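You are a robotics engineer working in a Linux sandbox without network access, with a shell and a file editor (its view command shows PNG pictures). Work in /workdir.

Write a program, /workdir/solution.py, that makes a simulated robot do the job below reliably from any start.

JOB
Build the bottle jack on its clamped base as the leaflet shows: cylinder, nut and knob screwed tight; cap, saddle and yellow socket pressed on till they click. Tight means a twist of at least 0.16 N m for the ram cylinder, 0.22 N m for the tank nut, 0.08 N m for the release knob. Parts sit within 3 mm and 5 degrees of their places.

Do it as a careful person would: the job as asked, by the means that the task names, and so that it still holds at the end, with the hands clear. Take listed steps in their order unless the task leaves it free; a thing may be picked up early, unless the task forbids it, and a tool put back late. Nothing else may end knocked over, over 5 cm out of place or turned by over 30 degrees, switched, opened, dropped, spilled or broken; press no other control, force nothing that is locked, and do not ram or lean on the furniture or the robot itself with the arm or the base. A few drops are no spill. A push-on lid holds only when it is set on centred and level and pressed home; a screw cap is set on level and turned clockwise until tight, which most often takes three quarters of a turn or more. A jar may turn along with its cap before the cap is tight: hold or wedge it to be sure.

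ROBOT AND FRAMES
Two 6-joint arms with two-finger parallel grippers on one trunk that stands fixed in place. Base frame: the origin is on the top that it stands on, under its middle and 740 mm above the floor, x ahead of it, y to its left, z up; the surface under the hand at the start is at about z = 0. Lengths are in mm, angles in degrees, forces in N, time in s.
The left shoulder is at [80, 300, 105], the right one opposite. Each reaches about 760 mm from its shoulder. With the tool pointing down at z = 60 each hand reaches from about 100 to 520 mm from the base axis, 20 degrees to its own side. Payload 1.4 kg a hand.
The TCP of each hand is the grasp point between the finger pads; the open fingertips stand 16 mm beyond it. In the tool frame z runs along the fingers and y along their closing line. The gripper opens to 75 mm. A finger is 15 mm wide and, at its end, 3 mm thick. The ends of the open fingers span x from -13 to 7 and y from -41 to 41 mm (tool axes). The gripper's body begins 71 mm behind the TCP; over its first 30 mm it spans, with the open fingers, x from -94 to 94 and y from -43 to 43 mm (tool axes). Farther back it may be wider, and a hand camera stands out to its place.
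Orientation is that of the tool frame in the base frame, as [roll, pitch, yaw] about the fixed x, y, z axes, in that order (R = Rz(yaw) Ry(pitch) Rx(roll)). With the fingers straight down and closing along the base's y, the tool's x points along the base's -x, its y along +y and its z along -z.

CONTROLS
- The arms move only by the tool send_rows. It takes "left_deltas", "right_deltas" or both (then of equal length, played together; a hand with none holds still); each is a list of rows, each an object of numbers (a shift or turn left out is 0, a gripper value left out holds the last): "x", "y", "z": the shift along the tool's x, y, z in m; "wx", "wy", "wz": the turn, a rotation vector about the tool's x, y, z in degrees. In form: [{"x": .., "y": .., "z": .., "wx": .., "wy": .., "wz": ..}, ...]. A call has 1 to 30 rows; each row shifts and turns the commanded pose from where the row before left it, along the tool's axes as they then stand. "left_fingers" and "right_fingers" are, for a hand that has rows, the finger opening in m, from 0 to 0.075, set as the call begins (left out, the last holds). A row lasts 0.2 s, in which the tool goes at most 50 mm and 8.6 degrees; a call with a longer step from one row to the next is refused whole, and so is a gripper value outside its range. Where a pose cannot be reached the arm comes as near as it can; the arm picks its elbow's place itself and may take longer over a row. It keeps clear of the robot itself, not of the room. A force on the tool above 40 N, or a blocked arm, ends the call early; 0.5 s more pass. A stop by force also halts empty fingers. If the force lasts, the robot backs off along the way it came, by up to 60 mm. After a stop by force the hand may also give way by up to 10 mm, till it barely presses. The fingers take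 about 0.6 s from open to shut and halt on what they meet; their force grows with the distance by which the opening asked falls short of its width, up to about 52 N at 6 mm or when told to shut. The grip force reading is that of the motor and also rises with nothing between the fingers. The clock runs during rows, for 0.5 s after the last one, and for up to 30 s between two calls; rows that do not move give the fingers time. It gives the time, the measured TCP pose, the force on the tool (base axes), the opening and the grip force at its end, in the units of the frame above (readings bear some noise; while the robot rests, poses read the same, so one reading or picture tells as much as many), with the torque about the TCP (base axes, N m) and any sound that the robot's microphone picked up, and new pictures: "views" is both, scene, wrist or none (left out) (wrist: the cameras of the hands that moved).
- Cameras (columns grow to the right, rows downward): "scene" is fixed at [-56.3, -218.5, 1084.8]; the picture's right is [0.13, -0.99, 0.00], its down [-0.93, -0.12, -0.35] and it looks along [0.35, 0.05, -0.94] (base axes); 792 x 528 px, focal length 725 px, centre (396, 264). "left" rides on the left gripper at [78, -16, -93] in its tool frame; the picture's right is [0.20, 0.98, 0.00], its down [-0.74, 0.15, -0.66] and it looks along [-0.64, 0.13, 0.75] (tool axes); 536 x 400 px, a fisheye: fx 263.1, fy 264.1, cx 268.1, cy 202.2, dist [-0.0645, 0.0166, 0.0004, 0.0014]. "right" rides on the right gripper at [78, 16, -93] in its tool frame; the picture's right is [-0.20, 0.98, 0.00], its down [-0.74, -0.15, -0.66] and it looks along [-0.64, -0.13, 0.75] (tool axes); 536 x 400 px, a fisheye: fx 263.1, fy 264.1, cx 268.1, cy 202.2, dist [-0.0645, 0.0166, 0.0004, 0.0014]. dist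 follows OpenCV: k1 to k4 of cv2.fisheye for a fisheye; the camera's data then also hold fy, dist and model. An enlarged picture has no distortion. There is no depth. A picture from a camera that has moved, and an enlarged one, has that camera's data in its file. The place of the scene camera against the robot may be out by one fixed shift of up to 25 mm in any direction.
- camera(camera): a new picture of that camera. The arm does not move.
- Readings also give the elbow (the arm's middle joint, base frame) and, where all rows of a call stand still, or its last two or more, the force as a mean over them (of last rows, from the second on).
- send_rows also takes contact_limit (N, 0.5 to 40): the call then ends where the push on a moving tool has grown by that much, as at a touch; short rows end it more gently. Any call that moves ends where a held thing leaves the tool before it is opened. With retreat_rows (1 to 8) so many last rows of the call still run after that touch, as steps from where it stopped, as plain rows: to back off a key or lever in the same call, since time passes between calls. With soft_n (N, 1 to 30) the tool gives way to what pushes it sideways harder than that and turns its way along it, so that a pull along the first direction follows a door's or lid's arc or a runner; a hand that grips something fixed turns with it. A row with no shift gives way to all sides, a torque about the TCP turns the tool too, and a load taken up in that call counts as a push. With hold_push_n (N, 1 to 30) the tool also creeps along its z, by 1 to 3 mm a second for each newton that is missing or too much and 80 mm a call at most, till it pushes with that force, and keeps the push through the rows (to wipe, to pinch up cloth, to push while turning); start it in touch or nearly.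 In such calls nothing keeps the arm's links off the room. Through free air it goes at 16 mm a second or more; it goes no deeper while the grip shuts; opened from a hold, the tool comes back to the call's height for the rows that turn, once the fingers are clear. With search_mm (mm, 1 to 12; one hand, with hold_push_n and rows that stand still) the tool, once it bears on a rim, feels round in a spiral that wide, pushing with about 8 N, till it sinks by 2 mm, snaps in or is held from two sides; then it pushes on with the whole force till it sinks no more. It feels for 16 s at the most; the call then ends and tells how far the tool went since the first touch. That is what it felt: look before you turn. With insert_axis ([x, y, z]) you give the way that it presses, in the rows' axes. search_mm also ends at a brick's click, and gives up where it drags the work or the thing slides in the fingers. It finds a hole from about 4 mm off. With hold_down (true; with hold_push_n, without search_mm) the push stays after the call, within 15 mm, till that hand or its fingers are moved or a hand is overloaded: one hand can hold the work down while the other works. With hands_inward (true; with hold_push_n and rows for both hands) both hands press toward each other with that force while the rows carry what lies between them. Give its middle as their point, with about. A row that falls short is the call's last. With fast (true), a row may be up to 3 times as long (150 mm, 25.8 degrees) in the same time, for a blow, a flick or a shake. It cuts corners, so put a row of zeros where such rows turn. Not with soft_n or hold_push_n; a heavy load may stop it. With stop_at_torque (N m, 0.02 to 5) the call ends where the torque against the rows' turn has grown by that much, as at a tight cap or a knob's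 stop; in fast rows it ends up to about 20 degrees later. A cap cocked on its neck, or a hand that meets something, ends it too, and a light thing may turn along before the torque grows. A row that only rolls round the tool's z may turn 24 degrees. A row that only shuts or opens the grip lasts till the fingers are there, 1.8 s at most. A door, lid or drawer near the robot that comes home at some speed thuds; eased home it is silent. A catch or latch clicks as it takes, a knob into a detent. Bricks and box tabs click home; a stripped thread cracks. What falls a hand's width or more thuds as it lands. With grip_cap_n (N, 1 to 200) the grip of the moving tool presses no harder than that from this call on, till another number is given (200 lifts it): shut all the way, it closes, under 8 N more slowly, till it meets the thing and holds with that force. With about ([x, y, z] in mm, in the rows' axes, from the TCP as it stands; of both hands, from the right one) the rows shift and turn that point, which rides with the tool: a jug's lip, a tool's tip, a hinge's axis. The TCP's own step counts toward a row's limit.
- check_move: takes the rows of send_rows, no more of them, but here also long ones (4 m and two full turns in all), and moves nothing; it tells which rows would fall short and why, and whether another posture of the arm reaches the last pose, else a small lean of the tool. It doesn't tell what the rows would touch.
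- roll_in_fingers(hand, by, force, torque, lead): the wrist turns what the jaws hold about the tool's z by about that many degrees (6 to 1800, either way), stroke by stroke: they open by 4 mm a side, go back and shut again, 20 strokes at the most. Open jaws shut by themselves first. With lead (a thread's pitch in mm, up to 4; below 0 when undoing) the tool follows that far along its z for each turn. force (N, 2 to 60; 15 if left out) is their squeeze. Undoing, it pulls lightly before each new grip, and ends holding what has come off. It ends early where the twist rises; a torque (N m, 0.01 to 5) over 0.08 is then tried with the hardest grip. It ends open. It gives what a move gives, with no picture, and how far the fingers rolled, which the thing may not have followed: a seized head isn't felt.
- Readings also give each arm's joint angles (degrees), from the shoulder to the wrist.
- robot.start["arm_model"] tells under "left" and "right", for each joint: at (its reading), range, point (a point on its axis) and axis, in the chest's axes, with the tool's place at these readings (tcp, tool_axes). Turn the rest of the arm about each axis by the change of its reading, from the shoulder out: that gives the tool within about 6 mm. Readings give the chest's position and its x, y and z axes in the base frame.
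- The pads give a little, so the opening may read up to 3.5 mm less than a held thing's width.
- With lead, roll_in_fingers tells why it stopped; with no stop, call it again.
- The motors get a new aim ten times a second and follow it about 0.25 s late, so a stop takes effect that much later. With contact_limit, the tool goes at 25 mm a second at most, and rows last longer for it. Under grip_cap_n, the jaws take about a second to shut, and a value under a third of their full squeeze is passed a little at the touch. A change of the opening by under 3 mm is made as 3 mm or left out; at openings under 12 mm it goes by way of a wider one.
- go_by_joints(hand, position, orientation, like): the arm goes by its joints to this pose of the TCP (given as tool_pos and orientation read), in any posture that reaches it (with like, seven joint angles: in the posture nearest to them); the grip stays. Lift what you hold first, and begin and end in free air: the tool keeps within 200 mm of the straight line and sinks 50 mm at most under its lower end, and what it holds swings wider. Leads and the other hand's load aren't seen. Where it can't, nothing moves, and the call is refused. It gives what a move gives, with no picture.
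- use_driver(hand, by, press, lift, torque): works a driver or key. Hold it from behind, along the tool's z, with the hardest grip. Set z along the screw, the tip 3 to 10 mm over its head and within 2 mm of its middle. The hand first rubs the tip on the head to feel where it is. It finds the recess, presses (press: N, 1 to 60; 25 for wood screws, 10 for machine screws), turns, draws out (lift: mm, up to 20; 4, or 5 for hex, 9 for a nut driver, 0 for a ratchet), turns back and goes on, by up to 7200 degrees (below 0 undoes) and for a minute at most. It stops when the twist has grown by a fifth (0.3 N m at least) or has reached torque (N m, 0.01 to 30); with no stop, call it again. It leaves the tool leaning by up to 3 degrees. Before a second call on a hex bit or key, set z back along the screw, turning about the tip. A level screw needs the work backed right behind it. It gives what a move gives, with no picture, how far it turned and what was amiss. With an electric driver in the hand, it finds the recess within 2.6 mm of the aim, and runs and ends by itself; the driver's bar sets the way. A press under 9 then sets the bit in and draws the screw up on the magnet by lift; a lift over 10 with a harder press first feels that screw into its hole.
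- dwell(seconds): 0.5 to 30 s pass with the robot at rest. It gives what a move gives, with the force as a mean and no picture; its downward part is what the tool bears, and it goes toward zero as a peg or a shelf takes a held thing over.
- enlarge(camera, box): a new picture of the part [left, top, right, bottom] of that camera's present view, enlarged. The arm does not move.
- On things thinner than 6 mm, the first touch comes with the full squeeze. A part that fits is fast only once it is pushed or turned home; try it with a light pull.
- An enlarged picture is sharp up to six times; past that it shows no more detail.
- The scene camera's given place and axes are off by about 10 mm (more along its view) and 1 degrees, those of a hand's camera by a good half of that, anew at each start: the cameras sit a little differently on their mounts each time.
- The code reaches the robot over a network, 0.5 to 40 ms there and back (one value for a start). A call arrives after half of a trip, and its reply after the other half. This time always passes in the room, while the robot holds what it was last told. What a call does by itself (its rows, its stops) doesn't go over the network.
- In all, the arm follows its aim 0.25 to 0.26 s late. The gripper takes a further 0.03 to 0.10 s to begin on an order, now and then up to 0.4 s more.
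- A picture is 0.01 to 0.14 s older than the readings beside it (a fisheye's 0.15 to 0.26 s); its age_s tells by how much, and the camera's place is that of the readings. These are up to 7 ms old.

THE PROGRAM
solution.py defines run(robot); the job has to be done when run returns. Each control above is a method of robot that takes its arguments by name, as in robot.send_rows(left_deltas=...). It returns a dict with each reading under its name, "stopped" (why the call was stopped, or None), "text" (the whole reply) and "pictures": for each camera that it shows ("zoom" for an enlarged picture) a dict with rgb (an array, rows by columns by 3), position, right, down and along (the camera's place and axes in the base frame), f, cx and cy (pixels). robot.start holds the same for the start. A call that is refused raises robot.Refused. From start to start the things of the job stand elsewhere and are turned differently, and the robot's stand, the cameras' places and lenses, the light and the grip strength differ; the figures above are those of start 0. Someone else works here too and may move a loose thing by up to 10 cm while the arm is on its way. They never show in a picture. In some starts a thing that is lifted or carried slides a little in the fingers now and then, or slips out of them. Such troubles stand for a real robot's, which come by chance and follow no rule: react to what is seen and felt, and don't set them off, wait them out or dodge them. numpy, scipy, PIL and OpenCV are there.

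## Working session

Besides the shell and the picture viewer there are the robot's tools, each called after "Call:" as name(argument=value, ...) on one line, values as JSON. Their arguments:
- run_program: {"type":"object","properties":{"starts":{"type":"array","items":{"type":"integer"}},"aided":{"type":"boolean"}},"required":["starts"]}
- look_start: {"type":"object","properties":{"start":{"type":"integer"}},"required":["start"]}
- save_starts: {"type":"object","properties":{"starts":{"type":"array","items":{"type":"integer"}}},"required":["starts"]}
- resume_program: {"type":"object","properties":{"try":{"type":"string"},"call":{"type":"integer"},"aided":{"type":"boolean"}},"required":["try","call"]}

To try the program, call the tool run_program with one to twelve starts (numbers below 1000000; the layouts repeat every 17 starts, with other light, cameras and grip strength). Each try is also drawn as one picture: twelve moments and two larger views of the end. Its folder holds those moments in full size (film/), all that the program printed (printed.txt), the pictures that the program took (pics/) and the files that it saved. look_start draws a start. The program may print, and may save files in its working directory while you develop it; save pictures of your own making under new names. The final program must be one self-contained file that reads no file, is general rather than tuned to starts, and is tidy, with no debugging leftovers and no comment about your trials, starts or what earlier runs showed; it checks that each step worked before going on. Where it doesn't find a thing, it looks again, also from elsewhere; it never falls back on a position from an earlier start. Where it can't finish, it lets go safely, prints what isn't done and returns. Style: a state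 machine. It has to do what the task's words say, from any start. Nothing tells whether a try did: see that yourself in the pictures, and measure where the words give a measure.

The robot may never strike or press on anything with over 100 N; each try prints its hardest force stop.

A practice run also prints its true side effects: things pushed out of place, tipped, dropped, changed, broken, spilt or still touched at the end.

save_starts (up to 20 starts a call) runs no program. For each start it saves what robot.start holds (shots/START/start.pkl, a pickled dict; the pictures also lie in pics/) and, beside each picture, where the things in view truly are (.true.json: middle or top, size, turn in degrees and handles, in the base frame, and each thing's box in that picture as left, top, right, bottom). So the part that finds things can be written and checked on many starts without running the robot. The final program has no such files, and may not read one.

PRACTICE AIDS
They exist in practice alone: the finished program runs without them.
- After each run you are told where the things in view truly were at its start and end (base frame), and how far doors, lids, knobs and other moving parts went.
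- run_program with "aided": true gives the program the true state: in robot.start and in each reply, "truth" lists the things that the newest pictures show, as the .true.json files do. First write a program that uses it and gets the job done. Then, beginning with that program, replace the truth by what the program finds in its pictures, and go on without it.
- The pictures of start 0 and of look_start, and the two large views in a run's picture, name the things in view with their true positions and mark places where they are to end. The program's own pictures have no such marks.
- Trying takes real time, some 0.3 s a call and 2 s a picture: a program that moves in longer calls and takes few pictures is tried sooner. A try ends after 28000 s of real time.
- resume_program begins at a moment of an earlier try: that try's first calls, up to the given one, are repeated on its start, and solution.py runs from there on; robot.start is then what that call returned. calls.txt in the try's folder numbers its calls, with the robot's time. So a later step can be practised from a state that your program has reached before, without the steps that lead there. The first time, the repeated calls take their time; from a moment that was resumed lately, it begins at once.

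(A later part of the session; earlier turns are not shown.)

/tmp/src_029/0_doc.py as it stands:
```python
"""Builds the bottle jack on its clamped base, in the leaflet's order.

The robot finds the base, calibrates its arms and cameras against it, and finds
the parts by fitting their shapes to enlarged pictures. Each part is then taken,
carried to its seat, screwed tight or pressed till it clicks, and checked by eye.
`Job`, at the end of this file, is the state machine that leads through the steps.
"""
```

```bash
cd /workdir; ls src w; wc -l src/*; cat w/cfg.py; cat w/exp10.py; cat w/final.sh; cat w/mk.sh
```

```text
src:
0_doc.py
a_geom.py
b_shape.py
c_pic.py
d_kin.py
e_models.py
f_rig.py
g_arm.py
h_cell.py
h_find.py
i_plan.py
k_work.py
l_job.py
z_run.py

w:
D.pkl
a1.py
a10.py
a11.py
a12.py
a13.py
a14.py
a15.py
a16.py
a17.py
a18.py
a19.py
a2.py
a20.py
a21.py
a22.py
a23.py
a24.py
a3.py
a4.py
a5.py
a6.py
a7.py
a8.py
a9.py
armfit.py
base0.py
basefit.py
basefit2.py
basefit3.py
basem.py
cfg.py
dev.py
dims.py
exp1.py
exp10.py
exp2.py
exp3.py
exp4.py
exp5.py
exp6.py
exp7.py
exp8.py
exp9.py
exp_util.py
fake.py
final.sh
fing0.py
fing1.py
fing2.py
gT.pkl
kin0.py
lay.py
ld.py
leaf.png
lg
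lib.py
m0.png
m1.png
m2.png
m3.png
m4.png
mk.sh
mont.py
off.py
ov.py
p1.txt
p2.txt
parts.png
poses.pkl
selfc.npy
stat.py
sub.py
sum
t.png
t2.png
tab.py
     7 src/0_doc.py
   100 src/a_geom.py
   180 src/b_shape.py
   292 src/c_pic.py
    86 src/d_kin.py
   100 src/e_models.py
   149 src/f_rig.py
   385 src/g_arm.py
   305 src/h_cell.py
   309 src/h_find.py
   303 src/i_plan.py
   257 src/k_work.py
   214 src/l_job.py
     3 src/z_run.py
  2690 total
RESUME='/workdir/runs/032_start148/state_socket.pkl';BIAS=(0,-1.5,0)
def run(robot):
    global find_seat
    import glob
    robot=Spy(robot)
    c=restore(robot,RESUME);job=Job(robot);job.cell=job.finder.cell=c
    fs=find_seat
    find_seat=lambda *a:fs(*a)@pose(BIAS)
    job.run(job.next_part)
    log('END',job.cell.built)
#!/bin/bash
cd /workdir; cat src/0_doc.py src/[a-z]_*.py | grep -v '# dev$' > solution.py; python3 -m py_compile solution.py; python3 -m pyflakes solution.py 2>/dev/null; wc -l solution.py
#!/bin/bash
cd /workdir; (echo 'import os; os.environ["OPENBLAS_NUM_THREADS"]="1"'; cat src/[a-y]_*.py w/dev.py "$@") > solution.py; python3 -m py_compile solution.py
```

```bash
cd /workdir; cat src/k_work.py
```

```text
# ---------------------------------------------------------------------------
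# Handling: take a part, set it on its seat, fasten it, let go
# ---------------------------------------------------------------------------

def close_on(arm, name):
    """Shut the fingers on a part; if they meet its wider foot, try again a little higher."""
    part = PARTS[name]
    for _ in range(4):
        width = arm.jaws(0, part.squeeze)
        arm.forget_lag(1)
        if arm.grips(name):
            return
        arm.jaws(jaw_opening(name, arm.width))
        if width < arm.width:
            break
        arm.settle(raised(arm.tool(), 1.5), 0.6)
    raise Setback(f"the fingers did not close on the {name}")


def take(cell, name, hold):
    """Look at a part from close by and grip it."""
    arm, level = hold.arm, is_level(name, hold.part)
    arm.other().park()
    arm.width = hold.width
    arm.jaws(hold.opening(name))
    arm.travel(backed_off(hold.tool(), hold.way))
    for share, doubt in ((0.4, 5.0), (0.0, 1.5)):
        seen = cell.sight(arm.hand, name, hold.part, resting(doubt) + spreads(0, 0, 1.5, 2, 2, 0) * (not level))
        if seen is None:
            raise Setback(f"the {name} is not where it was")
        hold.part = cell.things[name] = seen
        if share:
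            arm.settle(backed_off(hold.tool(), hold.way), tolerance=4, tries=2)
        arm.line(backed_off(hold.tool(), hold.way * share + unit(hold.way) * 2), step=8 if share else 3.5, lead=0.5)
    arm.settle(hold.tool())
    close_on(arm, name)
    seen = cell.sight(arm.hand, name, hold.part, spreads(1, 1, 0.3, 0.7, 0.7, 3))
    arm.held, arm.grip = name, inv(arm.tool()) @ (hold.part if seen is None else seen)
    del cell.things[name]


def lift(cell, arm, height):
    """Take over the held part's weight and draw it straight up."""
    start = arm.tool()
    arm.load = PARTS[arm.held].mass
    arm.press(start, 0)
    for level in [*np.linspace(0, height + 6, 6 if height > 20 else 2)[1:], height + 6, height + 6]:
        if (arm.tool() - start)[2, 3] < height:
            arm.nudge(raised(start, level), arm.grip[:3, 3])
    watch_grip(cell, arm, 1.5)


def watch_grip(cell, arm, doubt=0.0):
    """Make sure that the hand still has its part, and measure how far that has slid; a larger slip has to fit better."""
    if not arm.grips(arm.held):
        raise Setback(f"the {arm.held} has left the fingers")
    score = cell.sight_held(arm, 0.7)
    if doubt:
        score = max(score, cell.sight_held(arm, doubt, score))
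    if score < 0.5:
        cell.sight_held(arm, 10, score + 0.06)


def find_seat(cell, camera, name):
    """The part's seat as a camera sees it from where it is."""
    part = PARTS[name]
    jack = cell.sight_jack(camera)
    jack = cell.rig.jack() if jack is None else jack
    seat = jack @ pose(part.seat)
    if part.onto != "jack":
        under = jack @ pose(PARTS[part.onto].seat)
        seen = cell.sight(camera, part.onto, under, spreads(0.5, 0.5, 0.3, 0.2, 0.2, 0.1))
        top = SHAPES[part.onto].high * EZ
        off = np.zeros(3) if seen is None else (apply(seen, top) - apply(under, top)) * (1, 1, 0)
        seat = shifted(seat, off * (norm(off) < 4))
    return seat


def find_on_seat(cell, name, camera=None):
    """Look for a part at its seat, from one side after another; gives how far it is off at each sighting."""
    part, eyes = PARTS[name], []
    cell.things.setdefault(name, cell.rig.jack() @ pose(part.seat))
    for _ in range(3):
        if eyes or camera is None:
            camera = cell.look_at(apply(cell.things[name], SHAPES[name].middle), (220, 280, 350), (45, 57, 68), name, eyes)
        eyes.append(cell.eye(camera))
        jack = cell.sight_jack(camera)
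        seat = (cell.rig.jack() if jack is None else jack) @ pose(part.seat)
        seen = cell.sight(camera, name, raised(seat, part.stop / 2), spreads(0.7, 0.7, 4, 2, 2, 12))
        if seen is not None:
            cell.things[name] = cell.rig.jack() @ pose(part.seat) @ inv(seat) @ seen
            log("CHECK", name, twist_between(seat, seen))  # dev
            yield twist_between(seat, seen)


def sits_right(name, off):
    """Whether a part is home, as far as the eye can tell. A catch that has taken leaves it no other place."""
    if PARTS[name].clicks:
        return norm(off[:3]) < 5 and norm(off[3:6 if name == "socket" else 5]) < 7
    return norm(off[:3] * (0.75, 0.75, 1)) < 2.3 and norm(off[3:5]) < 4


def tool_over(arm, seat, height):
    """The tool pose that puts the held part straight over its seat, at about the tool's present heading."""
    lying = inv(seat) @ arm.tool() @ arm.grip
    turn = 0.0 if arm.held == "socket" else heading(lying[:3, 0])
    return seat @ pose(height * EZ) @ spin(turn) @ inv(arm.grip)


def height_over(arm, seat):
    return (inv(seat) @ arm.tool() @ arm.grip)[2, 3]


def lower(arm, seat, height, step):
    """Bring the held part down its seat's axis, correcting its course at each step."""
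    while True:
        now = height_over(arm, seat)
        arm.nudge(tool_over(arm, seat, max(height, now - step)), arm.grip[:3, 3])
        if now - step <= height:
            return


def steer_in(cell, arm, seat, fine):
    """Guide the held part into the mouth of its fit, a millimetre at a time."""
    for _ in range(24):
        off = (inv(seat) @ arm.tool() @ arm.grip)[:3, 3]
        if off[2] < fine - 3 or arm.push() > 3.5:
            break
        astray = norm(off[:2]) > 0.6 and fine < off[2] < fine + 2.5
        arm.nudge(tool_over(arm, seat, off[2] - 1.3 * (not astray)), arm.grip[:3, 3])
    log("entered", off, (inv(cell.rig.jack()) @ seat)[:3, 3])  # dev


def sink(arm, seat):
    """Let the held part down along whatever guides it, till it rests."""
    for _ in range(40):
        height = height_over(arm, seat)
        if arm.push() > FRICTION or height < -8:
            return
        arm.line(raised(arm.tool(), -np.clip(height / 3, 2, 10)), 6, lead=np.array([0.8, 0.8, 1, 1, 1, 1]))


def wiggle(arm, seat, radius):
    """Rub the held part round on the rim that it rests on, so that it finds its fit."""
    middle = tool_over(arm, seat, height_over(arm, seat))
    angles = np.linspace(0, 4 * math.pi, 25)
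    radii = radius * np.minimum(1.4 * np.sin(angles / 4), 1)
    aims = [arm.aim_for(shifted(middle, (r * math.cos(a), r * math.sin(a), 0)), 2.5) for a, r in zip(angles, radii)]
    arm.send(glide(arm.aim, aims[0], 6) + aims[1:])
    arm.press(tool_over(arm, seat, height_over(arm, seat)), 0)


def set_on(cell, name, hold):
    """Carry the held part over its seat and let it down into it; gives the seat as seen."""
    arm, part = hold.arm, PARTS[name]
    arm.travel(raised(hold.tool(), hold.lift))
    watch_grip(cell, arm, 2.5)
    seat = find_seat(cell, arm.hand, name)
    ends = np.array([tool_over(arm, seat, height) for height in (8 * (name == "seal"), part.clear + 8)])
    if arm.margin(ends).min() < -1 or arm.clearance(ends, hand_spheres(arm.width)).min() < -1.5:
        raise Setback(f"the {name} has slid too far in the fingers")
    lower(arm, seat, part.clear + 8, 10)
    lower(arm, seat, (part.fine if part.onto == "jack" else part.clear) + 5, 20)
    watch_grip(cell, arm)
    seat = find_seat(cell, arm.hand, name)
    if height_over(arm, seat) > part.fine + 9:
        lower(arm, seat, part.fine + 5, 7)
    steer_in(cell, arm, seat, part.fine)
    for radius in (2, 3, 4, 5.5, 7, 4, None) if name == "ram" else (2, 3, 4, 3, None):
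        sink(arm, seat)
        cell.sight_held(arm, 1)
        tips = -apply(inv(arm.grip), 16 * EZ)[2] * (name == "seal")
        log("stalled", (inv(seat) @ arm.tool() @ arm.grip)[:3, 3], tips)  # dev
        if height_over(arm, seat) < max(part.stop, tips) + max(2, part.fine / 12):
            return seat
        if radius:
            wiggle(arm, seat, radius)
    raise Setback(f"the {name} does not go onto its seat")


def set_down(cell, hold):
    """Carry the held part to a free place on the table and leave it there."""
    arm = hold.arm
    arm.travel(raised(hold.tool(), hold.lift))
    watch_grip(cell, arm, 2.5)
    for height in (12, 7, 4, *np.arange(2.5, -12, -1.5)):
        arm.nudge(raised(tool_over(arm, hold.part, 0), height), arm.grip[:3, 3])
        if height < 5 and arm.push() > 4:
            break
    let_go(cell, arm)


def screw(arm, seat, sweep, free):
    """Turn the held part clockwise, stroke by stroke, till it has twice taken well over its torque.

    After the first `free` degrees it goes in short steps, and the torque is read after each.
    """
    name, part = arm.held, PARTS[arm.held]
    sweep -= sweep % (360 // part.yaws)
    arm.load, height = 0.0, height_over(arm, seat)
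    height = max(height, part.stop if height > part.stop - 2 else 0)
    home, tight = tool_over(arm, seat, 0), 0

    def turned(angles):
        return [seat @ spin(-a) @ inv(seat) @ raised(home, max(height - part.pitch * a / 360, 0)) for a in angles]

    for _ in range(int((part.stop / part.pitch + 3) * 360 / sweep)):
        angle = 0
        while angle < sweep and tight < 2:
            angles = steps(angle, min(max(free, angle + (7.5 if tight else 15)), sweep), 6)
            aims = [arm.aim_for(T, 2.5) for T in turned(angles)]
            arm.send(glide(arm.aim, aims[0], 6) * int(angle == 0) + aims[1:], rest=0)
            angle = angles[-1]
            tight += arm.twist() > part.torque + 0.05 and arm.twist(5) > part.torque + 0.11
        log("stroke", height, height_over(arm, seat), arm.twist(), angle, free)  # dev
        arm.relax()
        arm.jaws(jaw_opening(name, arm.width))
        height, free = height - part.pitch * angle / 360, free - angle
        aims = [arm.aim_for(raised(T, 0.5)) for T in turned(steps(angle, 0, 7.5))]
        arm.send(glide(arm.aim, aims[1], 6) + aims[2:], rest=1)
        if tight == 2:
            return
        arm.settle(turned([0])[0], 1.4, 3)
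        close_on(arm, name)
    raise Setback(f"the {name} does not get tight")


def steps(start, end, step):
    return np.linspace(start, end, math.ceil(abs(end - start) / step) + 1)


def click(cell, arm, seat):
    """Press the held part straight down, harder and harder, till it is heard to snap on.

    A part that has slid down beside its catch is rubbed round between the presses, till the catch takes it.
    """
    radii = [2, 3, 4, 5] * int(height_over(arm, seat) < PARTS[arm.held].stop - 4)
    for force in range(6, 33, 2):
        if radii and force > 6 and not cell.clicked:
            wiggle(arm, seat, radii.pop(0))
        if cell.clicked:
            return
        arm.press(tool_over(arm, seat, height_over(arm, seat)), force)
    raise Setback(f"the {arm.held} does not click")


def let_go(cell, arm):
    """Leave the held part where it rests, and draw the hand back."""
    name = arm.held
    arm.load = 0.0
    arm.relax()
    cell.things[name] = arm.tool() @ arm.grip
    arm.jaws(jaw_opening(name, arm.width))
    arm.held = None
    arm.withdraw()
```

```bash
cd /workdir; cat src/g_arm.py
```

```text
# ---------------------------------------------------------------------------
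# Room to move
# ---------------------------------------------------------------------------

class Setback(Exception):
    """A step did not work out; the state machine looks again and goes on."""


def hand_spheres(opening):
    """Spheres (x, y, z, r in the tool frame) that fill the fingers, the body and the camera."""
    finger = np.array([
        (4, 1.5, 14.3, 1.8), (-4, 1.5, 14.3, 1.8), (3.5, 2, 8, 2.4), (-3, 2, 8, 2.4), (-9.5, 2, 8, 2.4),
        (3, 2.8, 0, 3.1), (-6, 2.8, 0, 3.1), (-15.5, 2.8, 0, 3.1), (2, 3.8, -10, 4.1), (-11, 3.8, -10, 4.1),
        (-23.5, 3.8, -10, 4.1), (0, 6, -22, 6.3), (-17, 6, -22, 6.3), (-34, 6, -22, 6.3),
        (-2, 9, -36, 9.3), (-24, 9, -36, 9.3), (-47, 9, -36, 9.3),
        (-5, 12, -53, 14), (-30, 12, -53, 14), (-56, 12, -53, 14), (-81, 12, -56, 14)])
    finger = finger + (0, opening / 2, 0, 0)
    body = [(x, y, -73, 14) for x in (-8, -32, -56, -80) for y in (-31, -10, 10, 31)]
    rest = [(-44, 0, -105, 31), (-82, 0, -93, 20), (-44, 0, -140, 31), (-44, 0, -172, 36),
            (85, 16, -104, 21), (85, -16, -104, 21), (45, 0, -110, 16), (10, 0, -114, 14)]
    return np.vstack([finger, finger * (1, -1, 1, 1), body, rest])


def part_spheres(name, T):
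    """Points spread over a part's surface, as spheres."""
    rows = SHAPES[name].rows
    rims, axes = rows[rows[:, 6] == 0], rows[rows[:, 6] > 0]
    rims = rims[::len(rims) // 60 + 1]
    depth = np.minimum(axes[:, :3] - SHAPES[name].low, SHAPES[name].high - axes[:, :3]).min(1)
    axes = axes[depth > axes[:, 6] - 0.1][::4]
    return np.c_[apply(T, np.vstack([rims, axes])[:, :3]), np.r_[rims[:, 6], axes[:, 6]]]


def link_spheres(hand, q):
    """Spheres that fill an arm's links, from its foot to its wrist; q may be a stack."""
    q = np.radians(np.atleast_2d(q))
    out = np.stack([np.cos(q[:, 0]), np.sin(q[:, 0]), 0 * q[:, 0]], 1)

    def offset(angle, ahead, up):
        c, s = np.cos(angle)[:, None], np.sin(angle)[:, None]
        return out * (ahead * c + up * s) + EZ * (up * c - ahead * s)

    shoulder = ARM_FOOT[hand] + offset(0 * q[:, 0], 20, 105)
    elbow = shoulder + offset(q[:, 1], 0, 264)
    knuckle, wrist = (elbow + offset(q[:, 1] + q[:, 2], ahead, 60) for ahead in (40, 245))
    pitch = q[:, 1:4].sum(1)
    spheres = [(ARM_FOOT[hand] + 35 * EZ + 0 * out, 42), (shoulder - 12 * out - 12 * EZ, 50)]
    spheres += [(shoulder + (elbow - shoulder) * t, 34) for t in (0.15, 0.32, 0.5, 0.68, 0.85)] + [(elbow, 62)]
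    spheres += [(knuckle + (wrist - knuckle) * t, 38) for t in (0, 0.25, 0.5, 0.75, 1)]
    spheres += [(wrist + offset(pitch, 45, -35), 36), (wrist + offset(pitch, 70, -74), 38)]
    return np.stack([np.c_[centre, np.full(len(q), r)] for centre, r in spheres], 1)


MAST = np.array([(0, 0, 20, 52)] + [(-0.4 * z, 0, 70 + z, 30) for z in range(0, 500, 35)]
                + [(-190, 0, z, 35) for z in range(560, 760, 50)] + [(-130, y, 740, 70) for y in (-45, 45)])
TRUNK = np.vstack([MAST] + [(x, y + along, 10, 42) for x, y, _ in ARM_FOOT.values() for along in range(-100, 101, 25)])
PARKED = {"left": np.array([55.0, -25, -10, -8, 0, 0]), "right": np.array([-55.0, -25, -10, -8, 0, 0])}
WAYS_OUT = unit([(0, 0, -1), (-0.8, 0, -1), (1, 0, -0.25)])


def sphere_gaps(centres, radii, others):
    flat = centres.reshape(-1, 3)
    return (cdist(flat, others[:, :3]) - others[:, 3]).min(1).reshape(centres.shape[:-1]) - radii


def glide(A, B, step, turn=6.0):
    """Poses on the straight way from A to B, at most `step` mm and `turn` degrees apart."""
    way = twist_between(A, B)
    n = max(1, math.ceil(norm(way[:3]) / step), math.ceil(norm(way[3:]) / turn))
    return [twisted(A, way * (k + 1) / n) for k in range(n)]


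def explore(q0, q1, is_clear, chance):
    """Grow random paths from both ends till two of them can be joined; None if they never can."""
    trees = [[q0]], [[q1]]
    for k in range(500):
        near, far = trees[k % 2], trees[1 - k % 2]
        path = min((near[i] for i in chance.integers(len(near), size=2)), key=len)
        via = path[-1] + chance.normal((0, -0.4, -0.5, 0, 0, 0), (1, 0.8, 0.8, 1, 1.2, 1.6)) * 30 ** chance.uniform(0.2, 1)
        if joint_margin(via) > 2 and is_clear(path[-1], via):
            near.append(path + [via])
            for other in (far[-1], min(far, key=lambda other: norm(other[-1] - via))):
                if is_clear(via, other[-1]):
                    return (near[-1] + other[::-1])[::-1 if k % 2 else 1]
    return None


class Arm:
    """One arm: its readings, its true pose, and its moves."""

    def __init__(self, cell, hand):
        self.cell, self.hand = cell, hand
        self.play, self.load, self.berth = 0.0, 0.0, 20.0
        self.held, self.grip, self.width = None, None, 0.0
        self.aim, self.q = self.reading(), joints_for(hand, self.reading())

    def value(self, key):
        return self.cell.reply[f"{self.hand}_{key}"]

    def reading(self):
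        return reading_pose(self.cell.reply, self.hand)

    def note_reply(self):
        q = joints_for(self.hand, self.reading())
        self.play = float(np.clip(self.play - (q[0] - self.q[0]), -FIRST_JOINT_PLAY, FIRST_JOINT_PLAY))
        self.q = q

    def stance(self):
        return Stance(self.hand, self.q, self.play, self.load)

    def tool(self):
        return self.cell.rig.tool(self.stance())

    def joints(self, T):
        return self.cell.rig.joints(self.hand, T)

    def margin(self, T):
        return joint_margin(self.joints(T))

    def other(self):
        return self.cell.arms[HANDS[1 - HANDS.index(self.hand)]]

    def spheres(self):
        spheres = hand_spheres(self.value("gripper_width"))
        return spheres if self.held is None else np.vstack([spheres, part_spheres(self.held, self.grip)])

    def gaps(self, T, spheres, ignore=(), parked=False):
        """For each tool pose, the least gap of the arm and these tool spheres to the robot itself, and to all else.

        The other arm counts as it stands, or as it will stand once it is parked.
        """
        links, other = link_spheres(self.hand, np.nan_to_num(self.joints(T))), self.other()
        hand = spheres[:, :3] @ T[:, :3, :3].transpose(0, 2, 1) + T[:, None, :3, 3]
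        centres, radii = np.concatenate([hand, links[:, 4:, :3]], 1), np.r_[spheres[:, 3], links[0, 4:, 3]]
        own = np.linalg.norm(hand[:, :, None] - links[:, None, :7, :3], axis=3) - links[:, None, :7, 3]
        others = np.vstack([TRUNK, link_spheres(other.hand, PARKED[other.hand])[0] if parked else other.body()])
        to_robot = np.minimum((own.min(2) - spheres[:, 3]).min(1), sphere_gaps(centres, radii - 3, others).min(1))
        radii = radii + np.clip((radii - 6) * 0.35, 0, 8)
        gaps = (centres[..., 2] - radii) * np.where(radii > 5, 1, 4)
        for name, (shape, place, spare) in self.cell.obstacles().items():
            if name not in ignore:
                gaps = np.minimum(gaps, shape.distance(apply(inv(place), centres), radii + 30) - radii - spare)
        if self.cell.unknown_height():
            gaps = np.c_[gaps, hand[..., 2] - spheres[:, 3] + 10 - self.cell.unknown_height()]
        return to_robot, gaps.min(1)

    def clearance(self, T, spheres, parked=False):
        to_robot, to_things = self.gaps(T, spheres, parked=parked)
        return np.minimum(to_robot - self.berth, to_things)

    def is_allowed(self, T, opening):
        """Whether the robot, which keeps clear of itself, lets the hand go to a true pose with this opening."""
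        if self.gaps(T[None], hand_spheres(opening), parked=True)[0][0] > self.berth + 8:
            return True
        self.other().park()
        if abs(self.value("gripper_width") - opening) > 3:
            self.jaws(opening)
        inward = unit(min((foot - T[:3, 3] * (1, 1, 0) for foot in ARM_FOOT.values()), key=norm))
        goal = joints_for(self.hand, self.reading_for(shifted(T, inward * self.berth / 4)))
        if joint_margin(goal) < 0:
            return False
        high = np.r_[goal[0], PARKED[self.hand][1:]]
        way = forward(self.hand, np.vstack([np.linspace(self.q, high, 9)[1:], np.linspace(high, goal, 13)[1:]]))
        text = self.cell.robot.check_move(**{self.hand + "_deltas": rows_along([self.aim, *way])})["text"]
        log("allowed?", goal, text[:200])  # dev
        return f"{len(way)} (row" not in text and "no clear posture reaches" not in text

    def room(self):
        return self.clearance(self.tool()[None], self.spheres())[0]

    def body(self):
        spheres = self.spheres()
        spheres = spheres[spheres[:, 3] > 3]
        return np.vstack([link_spheres(self.hand, self.q)[0], np.c_[apply(self.tool(), spheres[:, :3]), spheres[:, 3] + 8]])

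    # -- moves ---------------------------------------------------------------

    def send(self, aims=(), rest=2, fingers=None, back_out=True, **options):
        """Lead the arm's aim through these poses; where the robot is in its own way, go back a little the way it came."""
        if fingers is not None:
            options[self.hand + "_fingers"] = float(np.clip(fingers, 0, 75)) / 1000
        aims = [self.aim, *aims]
        margins = joint_margin(joints_for(self.hand, np.array(aims)))
        if margins.min() < min(-2, margins[0] - 0.5):
            raise Setback("a pose is out of reach")
        aims[1:] = [T for A, B in zip(aims, aims[1:]) for T in glide(A, B, 48, 8.4)]
        rows, self.aim = rows_along(aims) + [{}] * rest, aims[-1]
        for k in range(0, len(rows), 30):
            reply = self.cell.call("send_rows", **{self.hand + "_deltas": rows[k:k + 30]}, **options)
            stopped = reply["stopped"] or "".join(re.findall(r"out of reach.*", reply["text"]))
            if stopped:
                self.aim = self.reading()
                if "would meet" in stopped and back_out:
                    self.berth = min(self.berth + 10, 50)
                    reached = np.argmin([norm(twist_between(self.aim, T)) for T in aims])
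                    self.send(aims[max(reached - 1, 0)::-1][:6], back_out=False)
                raise Setback(stopped)

    def reading_for(self, T):
        return self.cell.rig.reading_for(self.hand, T, self.play, self.load)

    def aim_for(self, T, press=0.0):
        """The aim that keeps the tool at a true pose while it bears its load and presses down with this force."""
        q = joints_for(self.hand, self.reading_for(T))
        if not np.isfinite(q).all():
            raise Setback("a pose is out of reach")
        return forward(self.hand, q + joint_leads(self.hand, q, (GRAVITY * self.load - press) * EZ))

    def lead(self):
        """How far the aim lies beyond where the soft joints have got to."""
        return twist_between(self.reading(), self.aim)

    def forget_lag(self, share):
        """Draw the aim on record toward what the readings imply, since the robot shifts its own aim when it grips."""
        press = self.push() - np.clip(self.push(), -FRICTION, FRICTION)
        self.aim = twisted(self.aim, share * twist_between(self.aim, self.aim_for(self.tool(), press)))

    def line(self, goal, step=20.0, lead=1.0, **options):
        """Go straight to a true tool pose, by at most `step` mm a row, keeping this share of the lag."""
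        lag = twist_between(self.aim_for(self.tool()), self.aim)
        self.send(glide(self.aim, twisted(self.aim_for(goal), lag * lead), step), **options)

    def press(self, T, force, **options):
        """Press down with a force on what holds the tool at this true pose."""
        self.send(glide(self.aim, self.aim_for(T, force), 6), **options)

    def relax(self):
        """Stop pressing on whatever the tool touches."""
        self.press(self.tool(), 0)

    def nudge(self, goal, point, **options):
        """Move so that a point riding with the tool gets to where the goal puts it; small turns are let be."""
        tool = self.tool()
        turn = twist_between(tool, goal)[3:]
        R = rot(turn * (norm(turn) > 0.7)) @ tool[:3, :3]
        self.line(pose(apply(goal, point) - R @ point, R), 6, **options)

    def settle(self, goal, tolerance=0.9, tries=6):
        """Work the joints' friction out of the tool's place, unless the tool comes down on something."""
        for _ in range(tries):
            if norm((goal - self.tool())[:3, 3] * (1, 1, 0.7)) < tolerance:
                break
            self.nudge(goal, np.zeros(3))
            if self.push() > FRICTION + 2:
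                self.relax()
                break

    def push(self):
        """The force with which the tool presses down."""
        force = self.cell.reply.get(self.hand + "_mean force") or self.value("ft_force")
        return force[2] + GRAVITY * self.load

    def twist(self, readings=1):
        """The torque with which the tool turns clockwise, seen from above."""
        values = [self.value("wrist_torque")[2]]
        values += [self.cell.call("dwell", seconds=0.5)[self.hand + "_wrist_torque"][2] for _ in range(readings - 1)]
        return float(np.mean(values))

    def jaws(self, opening, squeeze=200):
        """Move the fingers and give their opening. A part that rights itself in the grip may stop the call."""
        try:
            self.send(rest=3, fingers=opening, grip_cap_n=squeeze)
        except Setback:
            self.send(rest=3, fingers=opening, grip_cap_n=squeeze)
        return self.value("gripper_width")

    def grips(self, name):
        """Whether the fingers stand as far apart as this part is wide at its grip."""
        return -5 < self.value("gripper_width") - self.width < 2 + 5 * (name == "nut")

    def way_is_clear(self, q0, q1, spheres, ends, wanted):
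        """Whether the joint-space line keeps the wanted gap, which may taper to that at the route's ends."""
        n = int(np.abs((q1 - q0) * (1, 1, 1, 0.6, 0.5, 0.3)).max() / 2) + 2
        rig = self.cell.rig
        qs = np.linspace(*(rig.true_joints(Stance(self.hand, q, self.play, self.load)) for q in (q0, q1)), n)
        T = rig.foot(self.hand) @ forward(self.hand, qs)
        needed = np.min([gap - 1.5 + wanted / 230 * np.linalg.norm(T[:, :3, 3] - at, axis=1) for at, gap in ends], 0)
        return bool((self.clearance(T, spheres) > np.minimum(needed, wanted)).all())

    def carried(self, q):
        """Where the middle of the held part is at each of these joint angles."""
        return (forward(self.hand, q) @ self.grip @ np.r_[SHAPES[self.held].middle, 1])[:, :3]

    def low_ways(self, q0, q1):
        """Choices of waypoints that carry the held part about level, over or round what may stand between."""
        q = np.linspace(q0, q1, 6)
        at = self.carried(q)
        bow = np.outer(np.sin(np.linspace(0, math.pi, 6)), unit(np.cross(at[-1] - at[0], EZ)))
        for rise, detour in itertools.product((15, 35, 60, 90, 130), (0, -70, 70, -140, 140)):
            T = forward(self.hand, q)
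            T[:, :3, 3] += np.linspace(at[0], at[-1], 6) + rise * EZ + detour * bow - at
            vias = joints_for(self.hand, T)
            if np.isfinite(vias).all() and np.abs(np.diff(vias, axis=0)).max() < 70:
                yield list(np.clip(vias, JOINT_LOW, JOINT_HIGH))

    def swing_of(self, path):
        """How high and far a path swings the held part."""
        at = self.carried(np.vstack([np.linspace(a, b, 8) for a, b in zip(path, path[1:])]))
        return at[:, 2].max() + np.linalg.norm(np.diff(at, axis=0), axis=1).sum() / 6

    def route(self, goal):
        """Joint waypoints from here to a true tool pose, or None. A held part is carried as low as it can be."""
        q0, q1, spheres = self.q, joints_for(self.hand, self.reading_for(goal)), self.spheres()
        if joint_margin(q1) < -0.5:
            return None
        T = np.array([self.tool(), goal])
        ends = list(zip(T[:, :3, 3], self.clearance(T, spheres)))

        def folded(q, by):
            back = np.clip(q[1] + 10, -0.4 * by, 0.6 * by)
            return np.clip(q - (0, back, by - back, 0, 0, 0), np.maximum(JOINT_LOW, (-999, -999, -56, -999, -999, -999)), JOINT_HIGH)

        lifts = (0, 10, 22, 36, 52) if self.held is None else (0, 4, 9, 15, 23, 36, 52)
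        lifts = sorted(itertools.product(lifts, lifts), key=norm)
        options = [[folded(q0, a)] * (a > 0) + [folded(q1, b)] * (b > 0) for a, b in lifts]
        high = [np.r_[q[0], -12, -22, -8, 0, q[5] / 2] for q in (q0, q1)]
        options += [[folded(q0, a)] + high + [folded(q1, b)] for a in (0, 15, 35) for b in (0, 15, 35)]
        if self.held is not None:
            options = sorted([*options, *self.low_ways(q0, q1)], key=lambda vias: self.swing_of([q0, *vias, q1]))
        known = {}
        for wanted in (28, 12):
            for vias in options:
                path = [q0] + vias + [q1]
                for a, b in zip(path, path[1:]):
                    key = wanted, a.tobytes(), b.tobytes()
                    if key not in known:
                        known[key] = self.way_is_clear(a, b, spheres, ends, wanted)
                    if not known[key]:
                        break
                else:
                    return path
        return explore(q0, q1, lambda a, b: self.way_is_clear(a, b, spheres, ends, 12), self.cell.chance)

    def travel(self, goal):
        """Go to a true tool pose by a way that is clear of everything known."""
        if self.room() < 0:
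            self.withdraw()
        path = self.route(goal)
        if path is None:
            raise Setback("no clear way for the arm")
        self.follow(path)

    def follow(self, path):
        """Move through joint waypoints, easing off at each."""
        stops, weight = [], GRAVITY * self.load * EZ
        for a, b in zip(path, path[1:]):
            fine = np.linspace(a, b, int(np.abs(b - a).max() * 3) + 2)
            poses = forward(self.hand, fine)
            shifts = np.linalg.norm(np.diff(poses[:, :3, 3], axis=0), axis=1)
            turns = np.degrees(np.linalg.norm(np.diff(poses[:, :3, :3], axis=0), axis=(1, 2)) / math.sqrt(2))
            effort = np.r_[0, np.cumsum(np.maximum(shifts / (40 if self.held is None else 24), turns / 7.4))]
            marks = np.linspace(0.4, effort[-1] - 0.3, math.ceil(effort[-1]) + 1) if effort[-1] > 1 else [effort[-1] / 2]
            stops += [*fine[np.searchsorted(effort, marks)], b]
        self.send([forward(self.hand, q + joint_leads(self.hand, q, weight)) for q in stops])
        self.forget_lag(0.3)

    def withdraw(self):
        """Draw the hand back from whatever it is close to, by the straight way that leaves most room."""
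        tool, spheres, options = self.tool(), self.spheres(), []
        inward = unit((ARM_FOOT[self.hand] - tool[:3, 3]) * (1, 1, 0))
        for way in [tool[:3, :3] @ way for way in WAYS_OUT] + [EZ, unit(EZ + inward), unit(EZ - inward)]:
            poses = np.array([shifted(tool, way * reach) for reach in range(0, 130, 5)])
            margins = self.margin(poses)
            poses = poses[np.minimum.accumulate(margins) >= min(1, margins[0])]
            gaps = self.clearance(poses, spheres)
            merits = np.minimum(gaps, 18) + 8 * np.minimum(np.minimum.accumulate(gaps), 3) - 0.1 * np.arange(len(poses))
            options.append((merits.max() + 4 * max(way[2], -way @ tool[:3, 2]), poses[merits.argmax()]))
        self.line(max(options, key=lambda option: option[0])[1], step=8, lead=0.5)

    def rise(self, height):
        """Lift the tool straight up to a height, leaning it outward where the wrist needs that."""
        poses = [self.reading()]
        while poses[-1][2, 3] < height:
            T = shifted(poses[-1], 12 * EZ)
            axis = np.cross(unit((T[:3, 3] - ARM_FOOT[self.hand]) * (1, 1, 0)), EZ)
            leaned = [twisted(T, np.r_[0, 0, 0, axis * lean]) for lean in range(9)]
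            poses.append(next((T for T in leaned if joint_margin(joints_for(self.hand, T)) > 2), leaned[4]))
        self.send(poses[1:], 0)

    def park(self):
        """Fold the arm up on its own side, out of the other's way."""
        if np.abs(self.q - PARKED[self.hand]).max() > 8:
            self.travel(self.cell.rig.tool(Stance(self.hand, PARKED[self.hand])))
```

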